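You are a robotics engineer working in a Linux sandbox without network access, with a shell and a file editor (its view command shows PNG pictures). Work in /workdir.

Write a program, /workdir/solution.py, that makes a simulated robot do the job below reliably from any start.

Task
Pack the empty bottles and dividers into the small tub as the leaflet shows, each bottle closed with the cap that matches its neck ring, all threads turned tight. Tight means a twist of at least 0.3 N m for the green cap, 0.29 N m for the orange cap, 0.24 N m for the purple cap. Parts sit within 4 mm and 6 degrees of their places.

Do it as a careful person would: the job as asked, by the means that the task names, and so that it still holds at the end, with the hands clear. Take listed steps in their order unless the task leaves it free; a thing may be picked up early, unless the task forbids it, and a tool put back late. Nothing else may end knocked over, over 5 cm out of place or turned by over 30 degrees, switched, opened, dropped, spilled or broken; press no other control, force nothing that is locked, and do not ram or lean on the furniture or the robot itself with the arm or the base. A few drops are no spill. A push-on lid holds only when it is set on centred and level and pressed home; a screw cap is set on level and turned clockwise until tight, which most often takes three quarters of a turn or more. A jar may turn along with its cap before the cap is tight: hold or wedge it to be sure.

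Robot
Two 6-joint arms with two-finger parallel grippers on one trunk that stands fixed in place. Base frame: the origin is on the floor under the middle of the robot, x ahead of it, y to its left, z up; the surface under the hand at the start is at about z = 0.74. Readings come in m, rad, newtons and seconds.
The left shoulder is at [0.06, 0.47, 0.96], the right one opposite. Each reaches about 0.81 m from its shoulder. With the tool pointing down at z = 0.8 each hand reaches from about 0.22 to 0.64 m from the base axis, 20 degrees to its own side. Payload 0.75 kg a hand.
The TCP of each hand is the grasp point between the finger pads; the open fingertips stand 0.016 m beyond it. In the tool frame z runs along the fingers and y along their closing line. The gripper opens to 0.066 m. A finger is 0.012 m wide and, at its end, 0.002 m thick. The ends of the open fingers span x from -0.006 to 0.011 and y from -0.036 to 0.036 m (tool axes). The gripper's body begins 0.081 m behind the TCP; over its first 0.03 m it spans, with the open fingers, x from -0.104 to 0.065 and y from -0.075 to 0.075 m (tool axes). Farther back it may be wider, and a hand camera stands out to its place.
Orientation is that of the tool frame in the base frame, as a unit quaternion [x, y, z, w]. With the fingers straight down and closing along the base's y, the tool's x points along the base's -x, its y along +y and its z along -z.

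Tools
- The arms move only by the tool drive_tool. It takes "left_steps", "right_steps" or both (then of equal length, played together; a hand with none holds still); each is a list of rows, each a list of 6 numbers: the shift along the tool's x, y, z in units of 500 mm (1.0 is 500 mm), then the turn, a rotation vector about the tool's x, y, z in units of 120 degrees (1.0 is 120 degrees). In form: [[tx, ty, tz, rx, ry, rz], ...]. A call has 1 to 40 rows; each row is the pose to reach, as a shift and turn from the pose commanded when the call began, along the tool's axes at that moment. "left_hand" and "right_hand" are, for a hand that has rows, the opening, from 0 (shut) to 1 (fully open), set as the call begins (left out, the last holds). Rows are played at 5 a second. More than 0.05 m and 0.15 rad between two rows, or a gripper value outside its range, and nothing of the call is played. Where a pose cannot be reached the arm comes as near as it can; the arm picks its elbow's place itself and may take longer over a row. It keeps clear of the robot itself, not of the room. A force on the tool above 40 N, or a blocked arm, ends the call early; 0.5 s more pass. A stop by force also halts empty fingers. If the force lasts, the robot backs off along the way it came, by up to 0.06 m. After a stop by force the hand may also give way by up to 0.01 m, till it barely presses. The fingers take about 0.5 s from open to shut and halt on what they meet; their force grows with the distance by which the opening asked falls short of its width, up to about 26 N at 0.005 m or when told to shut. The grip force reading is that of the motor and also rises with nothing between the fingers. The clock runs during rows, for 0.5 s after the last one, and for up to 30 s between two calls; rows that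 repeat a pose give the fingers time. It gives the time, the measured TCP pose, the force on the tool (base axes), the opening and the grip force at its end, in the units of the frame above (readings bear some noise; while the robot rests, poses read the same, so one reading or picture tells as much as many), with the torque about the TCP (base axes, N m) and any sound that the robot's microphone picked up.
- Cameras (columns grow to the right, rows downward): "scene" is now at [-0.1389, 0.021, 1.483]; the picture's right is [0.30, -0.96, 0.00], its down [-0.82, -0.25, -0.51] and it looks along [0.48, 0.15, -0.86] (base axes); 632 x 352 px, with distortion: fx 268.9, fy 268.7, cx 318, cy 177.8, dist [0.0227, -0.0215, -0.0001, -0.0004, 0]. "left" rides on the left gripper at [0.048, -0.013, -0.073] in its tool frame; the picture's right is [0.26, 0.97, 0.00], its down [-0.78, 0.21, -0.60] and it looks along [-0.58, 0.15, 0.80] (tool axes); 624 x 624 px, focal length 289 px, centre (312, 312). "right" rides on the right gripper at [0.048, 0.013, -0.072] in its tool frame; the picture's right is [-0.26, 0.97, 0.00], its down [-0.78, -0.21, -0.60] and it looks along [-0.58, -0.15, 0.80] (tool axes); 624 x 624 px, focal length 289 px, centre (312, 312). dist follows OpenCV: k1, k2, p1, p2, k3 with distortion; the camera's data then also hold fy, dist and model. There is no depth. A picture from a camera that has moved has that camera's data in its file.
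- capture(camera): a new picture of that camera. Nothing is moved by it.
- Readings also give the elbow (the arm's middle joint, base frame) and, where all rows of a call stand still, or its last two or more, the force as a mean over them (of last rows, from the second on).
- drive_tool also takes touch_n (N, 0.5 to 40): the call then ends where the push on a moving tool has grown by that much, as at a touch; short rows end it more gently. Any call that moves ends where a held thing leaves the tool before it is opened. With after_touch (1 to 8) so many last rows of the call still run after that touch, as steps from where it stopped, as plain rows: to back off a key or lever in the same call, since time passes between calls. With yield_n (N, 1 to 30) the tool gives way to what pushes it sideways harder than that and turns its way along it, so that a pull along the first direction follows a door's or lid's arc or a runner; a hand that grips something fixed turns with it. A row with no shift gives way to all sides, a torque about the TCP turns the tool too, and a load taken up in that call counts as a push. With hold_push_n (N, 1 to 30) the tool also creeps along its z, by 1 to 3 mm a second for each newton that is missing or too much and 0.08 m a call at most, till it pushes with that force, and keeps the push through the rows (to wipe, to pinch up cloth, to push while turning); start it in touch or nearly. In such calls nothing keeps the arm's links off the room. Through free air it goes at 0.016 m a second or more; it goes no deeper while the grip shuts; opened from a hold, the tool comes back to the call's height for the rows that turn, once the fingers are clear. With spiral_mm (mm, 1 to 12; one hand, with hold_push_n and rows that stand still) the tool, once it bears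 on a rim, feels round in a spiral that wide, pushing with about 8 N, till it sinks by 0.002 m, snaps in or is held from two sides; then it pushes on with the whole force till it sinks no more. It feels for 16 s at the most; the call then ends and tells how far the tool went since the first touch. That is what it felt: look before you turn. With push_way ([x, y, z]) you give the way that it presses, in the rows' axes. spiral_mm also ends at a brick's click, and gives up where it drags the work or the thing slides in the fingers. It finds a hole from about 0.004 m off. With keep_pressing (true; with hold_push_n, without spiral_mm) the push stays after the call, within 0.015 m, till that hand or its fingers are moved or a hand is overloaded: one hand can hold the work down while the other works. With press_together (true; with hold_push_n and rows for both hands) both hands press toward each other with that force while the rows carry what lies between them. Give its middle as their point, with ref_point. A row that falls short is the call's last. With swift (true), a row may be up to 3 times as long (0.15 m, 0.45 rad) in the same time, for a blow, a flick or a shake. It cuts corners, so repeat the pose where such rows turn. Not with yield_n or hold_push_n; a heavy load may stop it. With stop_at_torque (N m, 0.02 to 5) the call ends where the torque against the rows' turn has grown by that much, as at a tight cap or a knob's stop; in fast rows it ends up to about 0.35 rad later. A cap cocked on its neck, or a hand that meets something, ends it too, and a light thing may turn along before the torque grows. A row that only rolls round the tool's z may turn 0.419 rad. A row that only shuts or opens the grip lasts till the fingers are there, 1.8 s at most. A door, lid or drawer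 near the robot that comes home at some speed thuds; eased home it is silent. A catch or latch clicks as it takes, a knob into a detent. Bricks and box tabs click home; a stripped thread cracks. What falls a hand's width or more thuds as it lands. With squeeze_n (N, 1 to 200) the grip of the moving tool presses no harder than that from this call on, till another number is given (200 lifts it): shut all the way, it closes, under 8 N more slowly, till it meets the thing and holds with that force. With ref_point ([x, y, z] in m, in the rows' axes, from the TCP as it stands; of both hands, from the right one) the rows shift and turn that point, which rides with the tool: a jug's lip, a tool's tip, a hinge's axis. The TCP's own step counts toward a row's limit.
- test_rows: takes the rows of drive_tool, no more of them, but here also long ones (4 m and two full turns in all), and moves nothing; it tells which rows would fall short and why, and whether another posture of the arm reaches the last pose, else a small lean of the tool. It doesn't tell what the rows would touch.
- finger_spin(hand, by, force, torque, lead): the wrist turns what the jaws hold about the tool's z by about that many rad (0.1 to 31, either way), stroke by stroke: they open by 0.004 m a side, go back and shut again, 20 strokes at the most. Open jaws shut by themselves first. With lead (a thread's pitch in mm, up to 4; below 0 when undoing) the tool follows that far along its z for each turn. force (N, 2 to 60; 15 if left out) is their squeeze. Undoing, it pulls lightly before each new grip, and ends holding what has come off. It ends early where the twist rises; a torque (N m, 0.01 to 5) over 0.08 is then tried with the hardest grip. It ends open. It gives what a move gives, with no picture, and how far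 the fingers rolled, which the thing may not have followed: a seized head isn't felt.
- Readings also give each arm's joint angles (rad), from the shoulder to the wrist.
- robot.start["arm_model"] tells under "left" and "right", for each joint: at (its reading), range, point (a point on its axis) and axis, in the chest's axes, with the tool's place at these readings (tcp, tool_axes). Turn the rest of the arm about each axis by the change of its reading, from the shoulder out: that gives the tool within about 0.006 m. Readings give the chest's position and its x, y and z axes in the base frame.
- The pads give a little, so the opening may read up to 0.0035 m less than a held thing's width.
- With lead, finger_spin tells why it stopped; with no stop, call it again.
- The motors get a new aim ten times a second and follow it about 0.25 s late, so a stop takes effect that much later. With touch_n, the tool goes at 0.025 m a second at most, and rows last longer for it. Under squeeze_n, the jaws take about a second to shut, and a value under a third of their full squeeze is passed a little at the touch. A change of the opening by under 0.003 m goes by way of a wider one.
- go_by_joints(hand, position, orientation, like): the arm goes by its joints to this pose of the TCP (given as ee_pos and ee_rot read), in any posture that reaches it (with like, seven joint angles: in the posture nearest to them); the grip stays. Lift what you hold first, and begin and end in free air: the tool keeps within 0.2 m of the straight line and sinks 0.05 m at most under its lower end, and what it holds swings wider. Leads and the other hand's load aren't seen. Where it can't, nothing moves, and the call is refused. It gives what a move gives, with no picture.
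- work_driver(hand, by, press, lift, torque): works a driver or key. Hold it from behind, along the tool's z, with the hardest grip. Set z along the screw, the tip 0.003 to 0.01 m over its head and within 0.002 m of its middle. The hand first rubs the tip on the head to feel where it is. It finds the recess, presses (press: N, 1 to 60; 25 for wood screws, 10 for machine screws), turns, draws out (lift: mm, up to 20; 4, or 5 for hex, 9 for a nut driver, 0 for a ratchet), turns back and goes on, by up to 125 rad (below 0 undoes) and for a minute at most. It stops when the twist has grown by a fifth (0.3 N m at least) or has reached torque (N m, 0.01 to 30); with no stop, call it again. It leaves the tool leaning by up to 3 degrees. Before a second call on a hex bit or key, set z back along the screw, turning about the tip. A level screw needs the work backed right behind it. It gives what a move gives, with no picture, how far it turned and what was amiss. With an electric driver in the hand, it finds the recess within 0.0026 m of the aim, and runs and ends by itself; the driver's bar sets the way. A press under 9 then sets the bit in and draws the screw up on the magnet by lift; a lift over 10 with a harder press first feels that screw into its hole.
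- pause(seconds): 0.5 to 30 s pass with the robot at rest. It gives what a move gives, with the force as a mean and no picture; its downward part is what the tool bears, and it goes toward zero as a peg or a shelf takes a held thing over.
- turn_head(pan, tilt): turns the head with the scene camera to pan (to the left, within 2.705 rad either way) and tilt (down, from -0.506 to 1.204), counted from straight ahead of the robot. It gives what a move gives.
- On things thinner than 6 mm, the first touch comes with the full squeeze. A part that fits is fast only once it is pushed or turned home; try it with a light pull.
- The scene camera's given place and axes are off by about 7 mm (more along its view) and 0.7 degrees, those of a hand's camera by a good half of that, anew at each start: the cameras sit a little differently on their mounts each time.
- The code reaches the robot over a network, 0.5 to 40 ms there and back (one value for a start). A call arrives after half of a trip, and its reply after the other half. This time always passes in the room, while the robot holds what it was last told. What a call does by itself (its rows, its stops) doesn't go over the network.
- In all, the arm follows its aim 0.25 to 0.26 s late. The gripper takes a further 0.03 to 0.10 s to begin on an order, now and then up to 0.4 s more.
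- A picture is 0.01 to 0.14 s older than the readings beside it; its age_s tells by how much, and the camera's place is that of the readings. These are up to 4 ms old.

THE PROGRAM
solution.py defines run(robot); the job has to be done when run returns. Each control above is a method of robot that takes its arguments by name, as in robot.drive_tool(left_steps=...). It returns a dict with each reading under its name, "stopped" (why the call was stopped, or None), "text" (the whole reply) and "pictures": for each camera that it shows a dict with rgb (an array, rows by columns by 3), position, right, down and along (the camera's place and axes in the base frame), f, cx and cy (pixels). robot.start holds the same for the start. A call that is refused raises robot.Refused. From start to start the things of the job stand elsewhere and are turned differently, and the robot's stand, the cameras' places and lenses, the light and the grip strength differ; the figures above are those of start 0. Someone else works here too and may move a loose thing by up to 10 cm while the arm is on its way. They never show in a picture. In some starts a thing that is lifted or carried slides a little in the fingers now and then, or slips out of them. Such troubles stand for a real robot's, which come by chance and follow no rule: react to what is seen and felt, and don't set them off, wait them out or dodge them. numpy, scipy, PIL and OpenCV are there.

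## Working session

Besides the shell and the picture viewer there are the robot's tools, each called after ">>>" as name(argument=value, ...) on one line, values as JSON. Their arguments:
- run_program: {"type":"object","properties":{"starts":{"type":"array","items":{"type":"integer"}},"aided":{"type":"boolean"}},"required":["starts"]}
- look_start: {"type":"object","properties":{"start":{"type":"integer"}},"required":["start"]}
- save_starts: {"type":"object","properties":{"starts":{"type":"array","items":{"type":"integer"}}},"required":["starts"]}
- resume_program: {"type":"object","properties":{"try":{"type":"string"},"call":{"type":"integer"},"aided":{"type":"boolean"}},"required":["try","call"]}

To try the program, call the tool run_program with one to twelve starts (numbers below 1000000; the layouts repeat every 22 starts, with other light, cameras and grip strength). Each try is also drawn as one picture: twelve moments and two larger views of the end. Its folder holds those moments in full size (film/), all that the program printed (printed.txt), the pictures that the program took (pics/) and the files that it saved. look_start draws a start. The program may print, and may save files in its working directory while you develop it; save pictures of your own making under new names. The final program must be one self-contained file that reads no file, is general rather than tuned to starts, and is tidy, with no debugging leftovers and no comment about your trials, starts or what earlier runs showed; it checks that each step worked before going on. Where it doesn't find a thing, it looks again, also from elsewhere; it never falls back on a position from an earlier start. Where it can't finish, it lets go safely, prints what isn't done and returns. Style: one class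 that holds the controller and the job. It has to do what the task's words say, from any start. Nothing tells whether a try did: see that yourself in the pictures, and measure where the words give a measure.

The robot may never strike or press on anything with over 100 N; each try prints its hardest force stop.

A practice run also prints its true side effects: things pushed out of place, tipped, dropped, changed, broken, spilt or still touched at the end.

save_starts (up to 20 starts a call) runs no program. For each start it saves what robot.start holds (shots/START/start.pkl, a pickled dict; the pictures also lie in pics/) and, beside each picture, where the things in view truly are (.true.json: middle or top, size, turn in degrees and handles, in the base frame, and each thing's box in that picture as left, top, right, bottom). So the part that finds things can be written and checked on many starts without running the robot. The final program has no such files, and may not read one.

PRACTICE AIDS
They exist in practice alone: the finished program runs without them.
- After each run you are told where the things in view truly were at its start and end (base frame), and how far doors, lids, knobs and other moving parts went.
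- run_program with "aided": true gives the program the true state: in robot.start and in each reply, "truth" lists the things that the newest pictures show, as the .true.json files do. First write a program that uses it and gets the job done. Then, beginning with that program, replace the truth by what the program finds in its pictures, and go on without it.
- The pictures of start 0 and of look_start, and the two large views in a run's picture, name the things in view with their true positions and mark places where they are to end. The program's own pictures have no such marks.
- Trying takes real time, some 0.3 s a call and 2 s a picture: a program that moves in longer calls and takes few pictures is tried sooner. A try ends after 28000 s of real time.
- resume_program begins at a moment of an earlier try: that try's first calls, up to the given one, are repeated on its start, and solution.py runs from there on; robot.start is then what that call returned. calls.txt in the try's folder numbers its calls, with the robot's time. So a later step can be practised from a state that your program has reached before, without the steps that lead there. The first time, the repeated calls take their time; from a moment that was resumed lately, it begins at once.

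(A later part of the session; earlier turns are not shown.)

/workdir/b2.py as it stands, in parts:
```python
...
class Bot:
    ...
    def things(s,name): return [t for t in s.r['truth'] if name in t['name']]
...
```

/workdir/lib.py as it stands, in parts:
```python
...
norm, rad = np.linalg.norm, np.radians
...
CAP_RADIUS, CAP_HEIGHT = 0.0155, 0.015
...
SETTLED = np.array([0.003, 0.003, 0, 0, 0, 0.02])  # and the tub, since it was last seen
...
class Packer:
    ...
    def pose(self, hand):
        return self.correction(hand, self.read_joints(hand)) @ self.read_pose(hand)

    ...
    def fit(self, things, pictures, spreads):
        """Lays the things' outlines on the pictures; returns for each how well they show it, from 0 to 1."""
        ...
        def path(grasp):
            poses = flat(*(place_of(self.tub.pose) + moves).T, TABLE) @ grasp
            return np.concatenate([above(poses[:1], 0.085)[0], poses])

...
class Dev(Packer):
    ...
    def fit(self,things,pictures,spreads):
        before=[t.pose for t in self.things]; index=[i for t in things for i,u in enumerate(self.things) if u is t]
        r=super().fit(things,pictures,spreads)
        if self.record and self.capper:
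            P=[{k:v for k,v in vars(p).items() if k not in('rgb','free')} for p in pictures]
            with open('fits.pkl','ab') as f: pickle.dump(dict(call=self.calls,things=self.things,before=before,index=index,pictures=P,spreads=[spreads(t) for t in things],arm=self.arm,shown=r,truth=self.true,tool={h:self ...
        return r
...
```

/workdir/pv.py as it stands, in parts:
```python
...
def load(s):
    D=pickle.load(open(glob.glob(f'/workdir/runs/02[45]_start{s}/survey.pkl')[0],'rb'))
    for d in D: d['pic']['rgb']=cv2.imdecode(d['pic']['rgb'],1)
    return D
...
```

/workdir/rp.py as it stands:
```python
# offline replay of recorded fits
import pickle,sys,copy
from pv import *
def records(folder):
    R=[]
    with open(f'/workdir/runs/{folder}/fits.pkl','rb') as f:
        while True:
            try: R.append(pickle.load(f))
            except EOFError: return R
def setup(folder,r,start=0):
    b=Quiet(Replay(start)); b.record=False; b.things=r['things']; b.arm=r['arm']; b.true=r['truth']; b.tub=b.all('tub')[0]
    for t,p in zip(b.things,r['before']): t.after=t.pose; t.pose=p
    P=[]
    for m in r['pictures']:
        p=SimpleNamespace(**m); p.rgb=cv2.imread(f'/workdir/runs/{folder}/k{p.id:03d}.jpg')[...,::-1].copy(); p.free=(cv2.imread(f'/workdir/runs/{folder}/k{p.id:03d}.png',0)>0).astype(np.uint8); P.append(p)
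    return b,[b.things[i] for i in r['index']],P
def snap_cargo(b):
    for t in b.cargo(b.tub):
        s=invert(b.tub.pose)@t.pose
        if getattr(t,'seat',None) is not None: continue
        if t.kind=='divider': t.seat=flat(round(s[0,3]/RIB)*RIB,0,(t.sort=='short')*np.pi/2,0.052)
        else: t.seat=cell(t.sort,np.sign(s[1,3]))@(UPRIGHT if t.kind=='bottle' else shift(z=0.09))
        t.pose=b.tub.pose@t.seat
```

```bash
cd /workdir && cat src/a_geometry.py src/d_search.py src/r_dividers.py src/s_bottles.py; cat build.py t/full.py src/z_run.py
```

```text
"""Packs dividers and bottles into the tub in the leaflet's order, then screws the caps on tight."""
import contextlib
import itertools
from types import SimpleNamespace

import cv2
import numpy as np
from scipy import ndimage, sparse
from scipy.sparse import csgraph
from scipy.spatial.transform import Rotation

norm, rad = np.linalg.norm, np.radians
X, Y, Z = np.eye(3)

# ---- The robot ----
SIDE = {'left': 1, 'right': -1}
OTHER = {'left': 'right', 'right': 'left'}
SHOULDER = {hand: np.array([0.06, 0.47 * side, 0.96]) for hand, side in SIDE.items()}
UPPER_ARM, FOREARM, WRIST_TO_TCP = np.array([0.0595, 0, 0.3]), 0.3, 0.1998
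JOINT_LOW = np.array([-3.054, -1.815, 0.035, -3.054, -1.8326, -3.054])
JOINT_HIGH = np.array([3.054, 1.2217, 3.1067, 3.054, 2.199, 3.054])
OPEN_POSTURE = np.array([0, -0.15, 1.6, 0, 1.1, 0])  # high over the table and well away from the shoulder
REACH = 0.583  # farther from the shoulder, the wrist is too near the stretched arm
STAND = np.array([0.186, 1, 0.84])  # how far the robot's own stand reaches
FULL_OPENING = 0.066
FULL_SQUEEZE, LIGHT_SQUEEZE = 200, 12
ARM_SPREAD = np.repeat([0.025, 0.025, 0.0008, 0.005], 3)  # how far joint readings and camera mounts may be off
CAMERA_SPREAD = np.repeat([0.001, 0.004], 3)  # and what then remains unknown of a camera's pose


def turn(axis, angle):
    """Poses (4 x 4, batched like angle) that turn about axis 0, 1 or 2."""
    angle = np.asarray(angle, float)
    pose = np.tile(np.eye(4), angle.shape + (1, 1))
    i, j = (axis + 1) % 3, (axis + 2) % 3
    pose[..., i, i] = pose[..., j, j] = np.cos(angle)
    pose[..., j, i] = np.sin(angle)
    pose[..., i, j] = -np.sin(angle)
    return pose


def shift(x=0.0, y=0.0, z=0.0):
    """Poses that shift; the three parts may be arrays."""
    step = np.stack(np.broadcast_arrays(x, y, z), -1)
    pose = np.tile(np.eye(4), step.shape[:-1] + (1, 1))
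    pose[..., :3, 3] = step
    return pose


def flat(x, y, yaw, z=0.0):
    """Level poses at a place and heading."""
    return shift(x, y, z) @ turn(2, yaw)


def tool(yaw, pitch=0.0, roll=0.0):
    """Tool attitudes: straight down at pitch 0, else leaning so that the fingers point toward yaw."""
    return turn(2, yaw) @ turn(1, np.pi - np.asarray(pitch)) @ turn(2, roll)


def invert(pose):
    return np.linalg.inv(pose)


def carry(pose, points):
    """Points (n x 3) moved by one pose or by a batch of poses."""
    return points @ np.swapaxes(pose[..., :3, :3], -1, -2) + pose[..., None, :3, 3]


def twist(step):
    """The pose for a shift and a rotation vector."""
    pose = shift(*step[:3])
    pose[:3, :3] = Rotation.from_rotvec(step[3:]).as_matrix()
    return pose


def untwist(pose):
    return np.concatenate([pose[..., :3, 3], Rotation.from_matrix(pose[..., :3, :3]).as_rotvec()], -1)


def between(start, end, count):
    """Poses along the straight way from start (left out) to end."""
    step = untwist(invert(start) @ end)
    return np.array([start @ twist(step * k / count) for k in range(1, count + 1)])


def wrap(angle, period=2 * np.pi):
    return (angle + period / 2) % period - period / 2


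def heading(vector):
    return np.arctan2(vector[..., 1], vector[..., 0])


def grid(*values):
    """All combinations of the values, as one flat array for each."""
    return [axis.ravel() for axis in np.meshgrid(*values, indexing='ij')]


def links(hand, joints):
    """The poses of elbow, wrist and tool."""
    sign, q = -SIDE[hand], np.moveaxis(np.asarray(joints), -1, 0)
    elbow = shift(*SHOULDER[hand]) @ turn(2, sign * q[0]) @ turn(1, q[1]) @ shift(*UPPER_ARM) @ turn(1, q[2])
    wrist = elbow @ shift(z=FOREARM) @ turn(2, sign * q[3]) @ turn(1, q[4])
    return elbow, wrist, wrist @ turn(2, sign * q[5]) @ shift(z=WRIST_TO_TCP)


def forward(hand, joints):
    return links(hand, joints)[2]


def inverse(hand, pose):
    """Joint angles for both postures of the wrist (first axis), and the wrist's distance from the shoulder."""
    sign = -SIDE[hand]
    wrist = pose[..., :3, 3] - WRIST_TO_TCP * pose[..., :3, 2] - SHOULDER[hand]
    span, upper, kink = norm(wrist, axis=-1), norm(UPPER_ARM), np.arctan2(UPPER_ARM[0], UPPER_ARM[2])
    bend = np.arccos(np.clip((span ** 2 - upper ** 2 - FOREARM ** 2) / (2 * upper * FOREARM), -1, 1))
    waist = heading(wrist)
    shoulder = (np.arctan2(norm(wrist[..., :2], axis=-1), wrist[..., 2]) - kink
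                - np.arctan2(FOREARM * np.sin(bend), upper + FOREARM * np.cos(bend)))
    rest = turn(1, -shoulder - bend - kink) @ turn(2, -waist) @ pose
    return np.array([np.stack([sign * waist, shoulder, bend + kink,
                               sign * np.arctan2(flip * rest[..., 1, 2], flip * rest[..., 0, 2]),
                               flip * np.arccos(np.clip(rest[..., 2, 2], -1, 1)),
                               sign * np.arctan2(flip * rest[..., 2, 1], -flip * rest[..., 2, 0])], -1)
                     for flip in (1, -1)]), span


def nearest_joints(hand, pose, like):
    options = inverse(hand, pose)[0]
    options = np.where(abs(options - like) > np.pi, like + wrap(options - like), options)
    return options[abs(options - like).sum(1).argmin()]


def lag(hand, joints, way):
    """How far the soft joints rest from their command after moving each its way (-1, 0 or 1)."""
    elbow, wrist, tip = links(hand, joints)
    out = turn(2, -SIDE[hand] * joints[0])[:3, 0]
    load = out @ (8.2 * elbow[:3, 3] + 11.4 * wrist[:3, 3] - 19.6 * SHOULDER[hand] + 0.7 * tip[:3, 2])
    droop = 0.7 * np.cross(tip[:3, 2], -Z)
    sag = [0, 3 + 3.1 * load, 6.5, -15 * SIDE[hand] * droop @ elbow[:3, 2], 8 * droop @ wrist[:3, 1], 0]
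    friction = [3, 8 + 1.75 * abs(load), 7.5, 3, 5, 3]
    return 0.001 * (np.array(sag) - way * np.array(friction))


def hand_balls(opening):
    """Balls (x, y, z, radius, in the tool frame) that outline the gripper."""
    depth = np.linspace(0.015, -0.069, 9)
    known = [-0.07, -0.055, -0.04, -0.02, 0.0, 0.015]
    back, front, inner, outer = (np.interp(depth, known, values) / 1000 for values in (
        [-19, -27, -23, -14, -6, -2], [19, 28, 22, 14, 11, 7], [9, 8, 6, 4, 1, 0], [28, 29, 27, 19, 10, 2]))
    fingers = [np.c_[x, side * (opening / 2 + y), depth, 0 * depth] for side in (1, -1)
               for x, y in ((back, inner), (front, inner), (back, outer), (front, outer), ((back + front) / 2, outer))]
    rail = [[0, y, -0.09, 0.015] for y in np.linspace(-0.063, 0.063, 7)]
    cameras = [[x, y, z, size] for y in (-0.012, 0.012)
               for x, z, size in ((0.048, -0.081, 0.013), (-0.085, -0.11, 0.022), (-0.055, -0.115, 0.022))]
    wrist = [[0, 0, z, 0.036] for z in (-0.115, -0.155, -0.2)]
    return np.vstack(fingers + [rail, cameras, wrist])


def block(pose, half, radius=0.0):
    """A solid: a box with its upright edges grown by radius (a cylinder, where it has no width)."""
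    return invert(pose), np.array(half, float), radius


def rod(start, end, radius):
    along = (end - start) / norm(end - start)
    pose = shift(*(start + end) / 2) @ turn(2, heading(along)) @ turn(1, np.arccos(np.clip(along[2], -1, 1)))
    return block(pose, [0, 0, norm(end - start) / 2], radius)


def gap(points, solids):
    """The distance from each point to the nearest solid, below zero inside of one."""
    least = np.full(points.shape[:-1], np.inf)
    for to_local, half, radius in solids:
        x, y, z = np.moveaxis(abs(points @ to_local[:3, :3].T + to_local[:3, 3]) - half, -1, 0)
        side = np.hypot(np.maximum(x, 0), np.maximum(y, 0)) + np.minimum(np.maximum(x, y), 0) - radius
        outside = np.hypot(np.maximum(side, 0), np.maximum(z, 0))
        least = np.minimum(least, outside + np.minimum(np.maximum(side, z), 0))
    return least
# ---- Searching the table ----
PIXEL = 0.003  # of a view from above
VIEW_HEIGHT = {'cap': 0.008, 'bottle': 0.042, 'tub': 0.088}  # where the things show best


def top_view(pictures, height, centre=(0.53, 0.0), half=(0.37, 0.66)):
    """What the pictures together show of a level plane: colour, light, texture and bright lines."""
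    x, y = (middle + np.arange(-size, size, PIXEL) for middle, size in zip(centre, half))
    points, total, weight = np.stack(np.meshgrid(x, y, height, indexing='ij'), -1)[:, :, 0], 0, 1e-6
    for picture in pictures:
        rays, pixels = points - picture.pose[:3, 3], project(picture, points)
        share = cv2.erode(sample(picture.free, pixels), np.ones((3, 3))) * rays[..., 2] ** 4 / (rays ** 2).sum(-1) ** 3
        colours = sample(picture.rgb, pixels) * picture.gain
        light = np.log(colours.mean(-1) + 25)
        detail = light - cv2.GaussianBlur(light, (0, 0), 1.6)
        texture = np.minimum(8 * np.sqrt(cv2.GaussianBlur(detail ** 2, (0, 0), 1)), 1)
        lines = np.clip(12 * cv2.GaussianBlur(detail, (0, 0), 0.6), 0, 1)
        total, weight = total + share[..., None] * np.dstack([colours, light, texture, lines]), weight + share
    maps = (total / weight[..., None]).astype(np.float32)
    return SimpleNamespace(points=points, chroma=chroma(maps[..., :3]), light=maps[..., 3], texture=maps[..., 4],
                           lines=maps[..., 5], seen=weight > 0.05)


def pattern(kind, sort, view):
    """How a thing shows from above: its size, and maps with the areas where they are high and where low."""
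    def inside(x, y, half_x, half_y, grow=0.0):
        return (abs(x) < half_x + grow) & (abs(y) < half_y + grow)

    def around(area, near, far):
        return lambda x, y: area(x, y, far) & ~area(x, y, near)

    def disc(x, y, grow=0.0):
        return np.hypot(x, y) < CAP_RADIUS + grow

    def bottle(x, y, grow=0.0):
        return inside(x, y, BOTTLE_HALF, np.interp(x, [0.035, 0.068], [BOTTLE_RADIUS, 0.014]), grow)

    def label(x, y):
        return bottle(x, y) & (x > LABELS[sort][1]) & (x < LABELS[sort][2])

    def rim(x, y, grow=0.0):
        return inside(x, y, *TUB_HALF, grow)

    def dividers(x, y, grow=0.0):
        return sum(inside(x, y - k * RACK_PITCH, DIVIDER_LENGTH[sort] / 2, 0.003, grow)
                   for k, sort in ((1, 'long'), (0, 'short'), (-1, 'short'))) > 0

    def sheet(x, y, grow=0.0):
        return inside(x - 0.03, y, 0.03, LEAFLET_HALF, grow) & (x < 0.06)

    if kind == 'cap':
        return 0.03, [(tint(view.chroma, sort), disc, around(disc, 0.004, 0.012))]
    if kind == 'bottle':
        return 0.11, [(view.texture, bottle, around(bottle, 0.004, 0.012)),
                      (tint(view.chroma, LABELS[sort][0]), label, lambda x, y: bottle(x, y, 0.01) & ~label(x, y))]
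    if kind == 'tub':
        return 0.14, [(view.lines, around(rim, -0.006, 0), lambda x, y: around(rim, -0.015, 0.009)(x, y) & ~around(rim, -0.009, 0.003)(x, y))]
    if kind == 'rack':
        return 0.13, [(2 * abs(view.chroma) * tint(view.chroma, 'blue'), dividers, around(dividers, 0.006, 0.015))]
    return 0.26, [(view.light, sheet, around(sheet, 0.002, 0.025)),
                  (view.texture, around(sheet, -0.005, 0.005), around(sheet, 0.012, 0.025))]


def search(kind, sort, view, yaws, allowed):
    """The likeliest places (x, y, yaw) of a thing within the allowed part of the view, with their scores."""
    size, terms = pattern(kind, sort, view)
    offsets = PIXEL * np.arange(-round(size / PIXEL), round(size / PIXEL) + 1)
    x, y = np.meshgrid(offsets, offsets, indexing='ij')
    best, best_yaw = np.zeros(view.light.shape), np.zeros(view.light.shape)
    for yaw in yaws:
        local, score = (x * np.cos(yaw) + y * np.sin(yaw), y * np.cos(yaw) - x * np.sin(yaw)), allowed & view.seen
        for values, high, low in terms:
            high, low = high(*local), low(*local)
            kernel = (high / high.sum() - low / low.sum()).astype(np.float32)
            contrast = cv2.filter2D(values.astype(np.float32), -1, kernel, borderType=cv2.BORDER_REPLICATE)
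            score = score * np.maximum(contrast, 0) ** (1 / len(terms))
        best, best_yaw = np.maximum(best, score), np.where(score > best, yaw, best_yaw)
    rows, columns = np.nonzero((best == ndimage.maximum_filter(best, 15)) & (best > 0.1))
    order = np.argsort(-best[rows, columns])[:3]
    return [(np.array([*view.points[i, j, :2], best_yaw[i, j]]), best[i, j]) for i, j in zip(rows[order], columns[order])]
    # ---- Dividers ----

    def pick_up_divider(self, divider, slot):
        """Slot 0 takes the long divider, -1 and 1 the short ones; their middle is left free, where they cross it."""
        targets = self.tub.pose @ flat(slot * RIB, 0, abs(slot) * np.pi / 2 + np.array([0, np.pi]), FLOOR + DIVIDER_HEIGHT / 2)
        places, landing, plan = [-0.024, 0.024] if slot else [0], [0.13 * Z, 0.06 * Z], None
        if divider.place != 'hand':
            plan = self.plan_carry(SIDE, divider, divider_grasps(places, 0.115), targets, 0, landing)
        if plan is None or divider.place == 'rack' and plan.cost > 8:
            if divider.place != 'hand' and not self.hold_out(divider):
                return None
            plan = self.plan_carry([self.capper], divider, divider_grasps(places, 0.01), targets, 0, landing,
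                                   self.arm_solids(self.holder))
        if plan is None:
            raise RuntimeError('the %s divider cannot be handed over' % divider.sort)
        self.note('divider', plan.hand, plan.pick.cost, plan.put.cost, plan.pick.room)  #dev
        return plan if self.take(plan) else None

    def hold_out(self, divider):
        """The holding arm takes a divider that is too far for the other one by its end, and holds it out."""
        side = SIDE[self.holder]
        end = side * np.sign(divider.pose[1, 0])
        targets = flat(np.arange(0.3, 0.42, 0.02), -0.02 * side, end * side * np.pi / 2, TABLE + 0.18)
        grasps = divider_grasps([end * (DIVIDER_LENGTH[divider.sort] / 2 - 0.03)], 0.115)
        grasps.cost = 30 * (grasps.poses[:, 0, 0, 2] + 0.6 * end) ** 2
        plan = self.plan_carry([self.holder], divider, grasps, targets, 0, [0.001 * Z])
        if plan is None:
            raise RuntimeError('the %s divider is out of reach' % divider.sort)
        return self.take(plan) and self.bring_over(plan) and self.check_hold(self.holder, [self.snap(self.holder)])

    def pack_dividers(self):
        for divider, slot in zip(self.all('divider'), (0, 1, -1)):
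            self.pack(divider, lambda: self.pick_up_divider(divider, slot), (0.104, 0.076, 0.055, 0.03, 0.001), 0.0008)
    # ---- Bottles ----

    def row_of(self, hand):
        """The row of cells on the hand's side, as the sign of its y in the tub."""
        toward_holder = (SHOULDER[self.holder] - self.tub.pose[:3, 3]) @ self.tub.pose[:3, 1] > 0
        return 1 if toward_holder == (hand == self.holder) else -1

    def in_cell(self, colour, row):
        """The bottle in this cell, or None."""
        return next((bottle for bottle in self.all('bottle', sort=colour, place='tub') if bottle.seat[1, 3] * row > 0), None)

    def pick_up_bottle(self, bottle):
        """Takes it by the neck, for the nearer free cell of its colour; it may have to be laid round first."""
        for _ in range(2):
            for hand in (self.owner(bottle), OTHER[self.owner(bottle)]):
                row = self.row_of(hand) * (-1 if self.in_cell(bottle.sort, self.row_of(hand)) else 1)
                targets = self.tub.pose @ cell(bottle.sort, row) @ turn(2, rad(np.arange(0, 360, 10))) @ UPRIGHT
                landing = [0.075 * row * self.tub.pose[:3, 1] + 0.125 * Z, 0.11 * Z, 0.05 * Z]
                plan = self.plan_carry([hand], bottle, neck_grasps(), targets, 0, landing)
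                if plan:
                    return plan if self.take(plan) else None
            self.put_aside(bottle, self.station_room())
        return None

    def pack_bottles(self):
        for colour in COLUMNS:
            for bottle in sorted(self.all('bottle', sort=colour), key=lambda bottle: self.owner(bottle) != self.holder):
                self.pack(bottle, lambda: self.pick_up_bottle(bottle), (0.11, 0.08, 0.05, 0.025, 0.001), 0.0015)
import sys,glob,re
# usage: build.py final | build.py dev [tail.py]
parts=sorted(glob.glob('/workdir/src/[a-y]_*.py')); mode=sys.argv[1]
txt=''
for p in parts:
    s=open(p).read().rstrip('\n')+'\n'
    txt+=('\n' if s.startswith('    ') else '\n\n' if txt else '')+s
if mode=='final':
    txt=''.join(l for l in txt.splitlines(True) if not l.rstrip().endswith('#dev'))
    txt=txt.replace('Refused as why:','Refused:')
    txt+='\n\n'+open('/workdir/src/z_run.py').read()
else:
    txt+='\n\n'+open('/workdir/src/z_dev.py').read()
    open('/workdir/lib.py','w').write(txt)
    if len(sys.argv)>2: txt+='\n\n'+open(sys.argv[2]).read()
if mode=='final' or len(sys.argv)>2: open('/workdir/solution.py','w').write(txt)
def run(robot): dev_run(robot,Dev,lambda b:b.run())
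def run(robot):
    Packer(robot).run()
```

```bash
cd /workdir && cat fin.py; for s in 66 75; do grep 'inspect\|shifted' runs/033_start$s/out.txt | sed -E 's/ t=[0-9.]+//; s/\| err.*in tub//' | cut -c1-150; echo; done
```

```text
from rp import *
import glob
# true final offsets (mm) of the parts from their places, from the last recorded truth
for f in sorted(glob.glob('runs/'+sys.argv[1])):
    f=f.split('/')[1]; R=records(f); T=R[-1]['truth']; u=[t for t in T or [] if t['name'].endswith('tub')]
    if not u: print(f,'no truth'); continue
    L=[t for t in T if t['name'].endswith('bottle')]; P=np.array([t['centre'][:2] for t in L])-u[0]['centre'][:2]
    yaws=[t['yaw'] for t in T if t['name'].endswith('divider')]+[u[0]['yaw']]; yaw=rad(u[0]['yaw']+np.mean([(y-u[0]['yaw']+45)%90-45 for y in yaws]))
    Q=P@turn(2,yaw)[:2,:2]; E=Q-np.c_[np.round(Q[:,0]/CELL[0])*CELL[0],np.sign(Q[:,1])*CELL[1]]
    print(f,len(L),(norm(E,axis=1)*1000).round(1),[t['tilt'] for t in L],[(t['centre'][2],t['tilt']) for t in T if t['name'].endswith('divider')])
[993] inspect cap green k166 0.8713 [0.3 3.5 -1.1]  [-64.9 -29.1 186.9] true [-67.1 -30.3 188.5]
[993] inspect cap orange k166 0.935 [-1.2 4.9 -1.6]  [-1.2 -27.7 186.4] true [-2.8 -28.3 188.5]
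[993] inspect cap purple k166 0.901 [0.5641 -1.638 -2.478]  [65.8 31.0 185.5] true [65.3 31.1 188.5]
[993] inspect cap green k166 0.9483 [2.317 -1.982 -1.651]  [-62.9 30.6 186.3] true [-64.5 29.8 188.5]
[993] inspect cap orange k166 0.9431 [4.7 -2.7 -1.5]  [4.7 29.9 186.5] true [3.6 30.2 188.5]
[993] inspect cap purple k166 0.8611 [3.6 2.7 -1.6]  [68.8 -29.9 186.4] true [68.5 -30.5 188.5]
[1005] shifted cap green k167 [-0.3 -0.1 0.4 -3.3 3.1 0.0]  [-65.3 -29.2 186.9] true [-68.8 -34.0 188.5]
[1019] shifted cap orange k169 [-0.6 -0.2 -0.6 -0.9 4.3 0.0]  [-0.9 -28.0 186.4] true [-3.0 -33.7 189.5]
[1036] shifted cap green k171 [-0.8704 0.1333 0.1909 -0.8539 -1.949 2.753]  [-62.8 30.8 186.3] true [-69.0 31.8 188.5]
[1052] shifted cap orange k173 [-0.8576 -0.1018 0.361 0.07121 0.02888 0.07477]  [5.7 29.9 186.5] true [-4.1 32.5 188.5]
[1063] shifted cap purple k175 [-0.09975 -0.5882 0.1682 -2.073 0.3362 0.04715]  [70.5 -30.4 186.4] true [63.7 -33.9 188.5]
[1083] inspect cap green k181 0.8558 [-1.193 0.006063 -1.234]  [-66.4 -32.6 186.8] true [-68.8 -34.0 188.5]
[1083] inspect cap orange k181 0.9024 [-0.8754 0.172 -1.591]  [-0.9 -32.4 186.4] true [-2.6 -32.8 188.5]
[1083] inspect cap purple k181 0.902 [0.745 -1.73 -2.341]  [65.9 30.9 185.7] true [64.4 31.5 188.5]
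[1083] inspect cap green k181 0.9474 [-1.524 0.06957 -1.599]  [-66.7 32.7 186.4] true [-69.0 31.8 188.5]
[1083] inspect cap orange k181 0.9675 [-1.169 1.06 -1.168]  [-1.2 33.7 186.8] true [-2.8 33.0 188.5]
[1083] inspect cap purple k181 0.8532 [-0.06498 -0.781 -1.755]  [65.1 -33.4 186.2] true [63.7 -33.9 188.5]

[934] inspect cap green k153 0.8687 [1.694 2.13 -0.4662]  [-63.5 -30.5 187.5] true [-64.4 -31.3 188.5]
[934] inspect cap orange k153 0.9593 [-0.6 4.6 -0.6]  [-0.6 -28.0 187.4] true [-1.3 -28.8 188.5]
[934] inspect cap purple k153 0.96 [2.043 -0.6767 -1.224]  [67.2 31.9 186.8] true [67.5 31.1 188.5]
[934] inspect cap green k153 0.9646 [1.43 -1.77 -0.8247]  [-63.8 30.8 187.2] true [-64.2 30.5 188.5]
[934] inspect cap orange k153 0.9593 [4.5 -1.9 -0.5]  [4.5 30.7 187.5] true [4.0 29.8 188.5]
[934] inspect cap purple k153 0.85 [-2.0 3.3 -0.8]  [63.2 -29.3 187.2] true [62.9 -31.0 188.5]
[944] shifted cap green k154 [-0.4549 -0.3426 -0.4035 2.389 1.535 1.975]  [-64.0 -29.9 187.5] true [-66.5 -33.7 190.5]
[961] shifted cap orange k156 [-0.7 -0.1 0.1 -1.9 7.1 -4.4]  [-1.0 -27.6 187.4] true [-3.3 -33.4 188.5]
[973] shifted cap purple k158 [-0.1 -0.7 -0.4 -0.0 -0.0 4.0]  [67.4 32.5 186.8] true [64.0 30.4 189.5]
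[987] shifted cap green k160 [-1.186 0.009208 0.08332 -0.03458 0.05839 0.05736]  [-64.1 31.4 187.2] true [-67.9 32.1 189.5]
[1002] shifted cap orange k162 [-0.6 0.1 -0.4 -3.4 4.6 0.0]  [4.3 31.1 187.5] true [-1.9 31.2 189.5]
[1017] shifted cap purple k164 [-0.7 -1.2 0.0 -2.3 -1.5 3.9]  [63.6 -29.2 187.2] true [63.2 -35.5 188.5]
[1037] inspect cap green k170 0.8762 [0.5182 -0.6628 -0.5016]  [-64.7 -33.3 187.5] true [-66.5 -33.7 188.5]
[1037] inspect cap orange k170 0.9593 [-0.3066 0.6491 -0.6462]  [-0.3 -32.0 187.4] true [-2.0 -32.8 188.5]
[1037] inspect cap purple k170 0.9592 [-0.1289 -0.9066 -1.182]  [65.1 31.7 186.8] true [64.0 30.4 188.5]
[1037] inspect cap green k170 0.9381 [-0.3061 0.8702 -0.8129]  [-65.5 33.5 187.2] true [-66.6 32.6 188.5]
[1037] inspect cap orange k170 0.9431 [-1.926 0.7246 -0.5281]  [-1.9 33.3 187.5] true [-2.5 32.6 188.5]
[1037] inspect cap purple k170 0.8632 [-0.7516 -1.176 -0.7821]  [64.4 -33.8 187.2] true [63.2 -35.5 188.5]
```

```bash
cd /workdir && cat > ib.py <<'E'
from rp import *
import glob
np.set_printoptions(precision=1,suppress=True,linewidth=200)
A=[]
for f in sorted(glob.glob('runs/0'+sys.argv[1])):
    f=f.split('/')[1]
    try: R=records(f)
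    except Exception: continue
    R=[r for r in R if len(r['index'])==7]
    if not R: continue
    r=R[-1]; T=r['truth']; things=[r['things'][i] for i in r['index']]; tub=things[0]
    u=[t for t in T if t['name'].endswith('tub')][0]; caps=[t for t in T if t['name'].endswith(' cap')]; D=[t for t in T if t['name'].endswith('divider')]
    C=np.array([c.pose[:3,3] for c in things[1:]]); TC=np.array([t['centre'] for t in caps])
    if len(TC)!=6: continue
    centre=np.mean([u['centre'][:2]]*2+[d['centre'][:2] for d in D],0) if len(D)==3 else u['centre'][:2]
    bias=np.r_[(C.mean(0)-tub.pose[:3,3])[:2]-(TC.mean(0)[:2]-centre),C[:,2].mean()-0.928]*1000
    s=np.sign(tub.pose[1,3]); A.append(np.r_[bias[0],s*bias[1],bias[2],s]); print(f,s,bias,len(r['pictures']),len(R))
A=np.array(A); print(A.mean(0),A.std(0)); print(np.corrcoef(A.T)*10)
E
python3 ib.py '3[0-3]_*' | tail -42
```

```text
030_start18 -1.0 [ 0.4 -1.2 -0.7] 4 2
030_start20 -1.0 [-0.5 -1.1 -1.3] 4 2
030_start21 1.0 [-1.   0.4 -0.6] 4 3
030_start22 -1.0 [-0.7 -1.5 -1.7] 4 2
030_start29 1.0 [-0.7  0.2 -1.3] 4 2
030_start30 1.0 [-1.1 -0.1 -1. ] 4 4
030_start31 -1.0 [-0.2 -1.1 -1. ] 4 2
030_start34 -1.0 [-0.3 -1.4 -1.1] 4 3
030_start37 1.0 [-1.4 -0.4 -1. ] 4 2
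031_start19 1.0 [-1.1  0.6 -1.5] 5 2
031_start35 1.0 [-0.7 -0.3 -1.2] 5 2
031_start45 -1.0 [-0.1 -0.7 -1.1] 5 2
031_start46 -1.0 [-0.2 -1.6 -1.3] 5 3
031_start48 1.0 [-0.6 -0.3 -0.4] 5 2
031_start54 -1.0 [-0.3 -0.8 -0.3] 5 3
031_start58 1.0 [-0.5 -0.  -0.7] 5 4
031_start60 -1.0 [-0.5 -0.1 -1.2] 5 2
031_start61 -1.0 [-0.9 -0.3 -0.9] 5 2
033_start66 -1.0 [-1.1 -1.6 -1.6] 5 2
033_start69 1.0 [-0.8 -0.  -0.9] 5 4
033_start71 -1.0 [-0.3 -0.5 -1.1] 5 2
033_start72 1.0 [-0.4 -0.2 -1. ] 5 2
033_start74 1.0 [-0.2  0.4 -1.2] 5 3
033_start75 -1.0 [-0.6 -1.4 -0.7] 5 2
033_start77 -1.0 [ 0.4 -1.1 -1.4] 5 2
033_start78 -1.0 [-0.5 -1.7 -0.9] 5 4
033_start81 1.0 [-0.3 -0.7 -0.8] 5 3
033_start84 -1.0 [-0.1 -0.7 -0.8] 5 2
033_start87 1.0 [-0.9 -0.  -1.1] 5 2
[-0.5  0.6 -1.  -0.1] [0.4 0.7 0.3 1. ]
[[10.   3.5  1.2 -5.1]
 [ 3.5 10.  -3.2 -7.9]
 [ 1.2 -3.2 10.   1.7]
 [-5.1 -7.9  1.7 10. ]]
```

```bash
cd /workdir && python3 build.py dev && cat > ib2.py <<'E'
from rp import *
import glob,lib,os
np.set_printoptions(precision=2,suppress=True,linewidth=200)
if not os.path.exists('/tmp/insp.pkl'):
    D=[]
    for f in sorted(glob.glob('runs/03[0-3]_*')):
        f=f.split('/')[1]
        try: R=[r for r in records(f) if len(r['index'])==7]
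        except Exception: continue
        if R and len([t for t in R[-1]['truth'] if t['name'].endswith(' cap')])==6: D.append((f,R[-1]))
    pickle.dump(D,open('/tmp/insp.pkl','wb'))
orig=lib.parts_of
def test(name,dz=0,grow=0,sz=0.001,capr=0):
    def parts(thing):
        P=orig(thing)
        if thing.kind=='tub':
            v=P[0][0].copy(); v[:,2]+=dz; v[:,:2]+=grow*np.sign(v[:,:2]); return [(v,None,0.006)]
        if thing.kind=='cap':
            v=P[0][0].copy(); v[:,:2]*=1+capr/CAP_RADIUS; return [(v,)+P[0][1:]]
        return P
    lib.parts_of=parts; A=[]; Q=[]
    for f,r in pickle.load(open('/tmp/insp.pkl','rb')):
        b,things,P=setup(f,r); T=r['truth']; tub=things[0]
        q=b.fit(things,P,lambda t: SETTLED if t is tub else [0.003,0.003,sz,0,0,0]); Q.append([q[0],np.mean(q[1:])])
        u=[t for t in T if t['name'].endswith('tub')][0]; TC=np.array([t['centre'] for t in T if t['name'].endswith(' cap')]); D=[t for t in T if t['name'].endswith('divider')]
        C=np.array([c.pose[:3,3] for c in things[1:]]); centre=np.mean([u['centre'][:2]]*2+[d['centre'][:2] for d in D],0) if len(D)==3 else u['centre'][:2]
        A.append(np.r_[np.r_[(C.mean(0)-tub.pose[:3,3])[:2]-(TC.mean(0)[:2]-centre),C[:,2].mean()-0.928]*1000,np.sign(tub.pose[1,3])])
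    A=np.array(A); print(name,'L',A[A[:,3]>0,:3].mean(0),'R',A[A[:,3]<0,:3].mean(0),'rms',np.sqrt((A[:,:2]**2).sum(1).mean()).round(2),'max',norm(A[:,:2],axis=1).max().round(2),'q',np.mean(Q,0),flush=True)
for a in eval(sys.argv[1]): test(str(a),**a)
E
time python3 ib2.py '[{},dict(dz=0.001),dict(dz=-0.001),dict(grow=0.0006),dict(grow=-0.0006),dict(sz=0.0002)]'
```

```text
{} L [-0.73 -0.05 -1.  ] R [-0.31 -1.07 -1.12] rms 1.11 max 1.9 q [0.92 0.91]
{'dz': 0.001} L [-0.82  0.03 -0.81] R [-0.36 -1.14 -0.91] rms 1.18 max 1.98 q [0.92 0.91]
{'dz': -0.001} L [-0.68 -0.12 -1.26] R [-0.29 -0.99 -1.35] rms 1.05 max 1.81 q [0.93 0.9 ]
{'grow': 0.0006} L [-0.86  0.02 -1.26] R [-0.54 -1.1  -1.33] rms 1.23 max 2.04 q [0.92 0.9 ]
{'grow': -0.0006} L [-0.65 -0.08 -0.83] R [-0.17 -1.03 -0.91] rms 1.04 max 1.75 q [0.92 0.91]
{'sz': 0.0002} L [-0.82 -0.08 -0.14] R [-0.45 -0.96 -0.14] rms 1.11 max 1.8 q [0.92 0.9 ]
real	1m39.031s
user	2m6.830s
sys	0m0.296s
```

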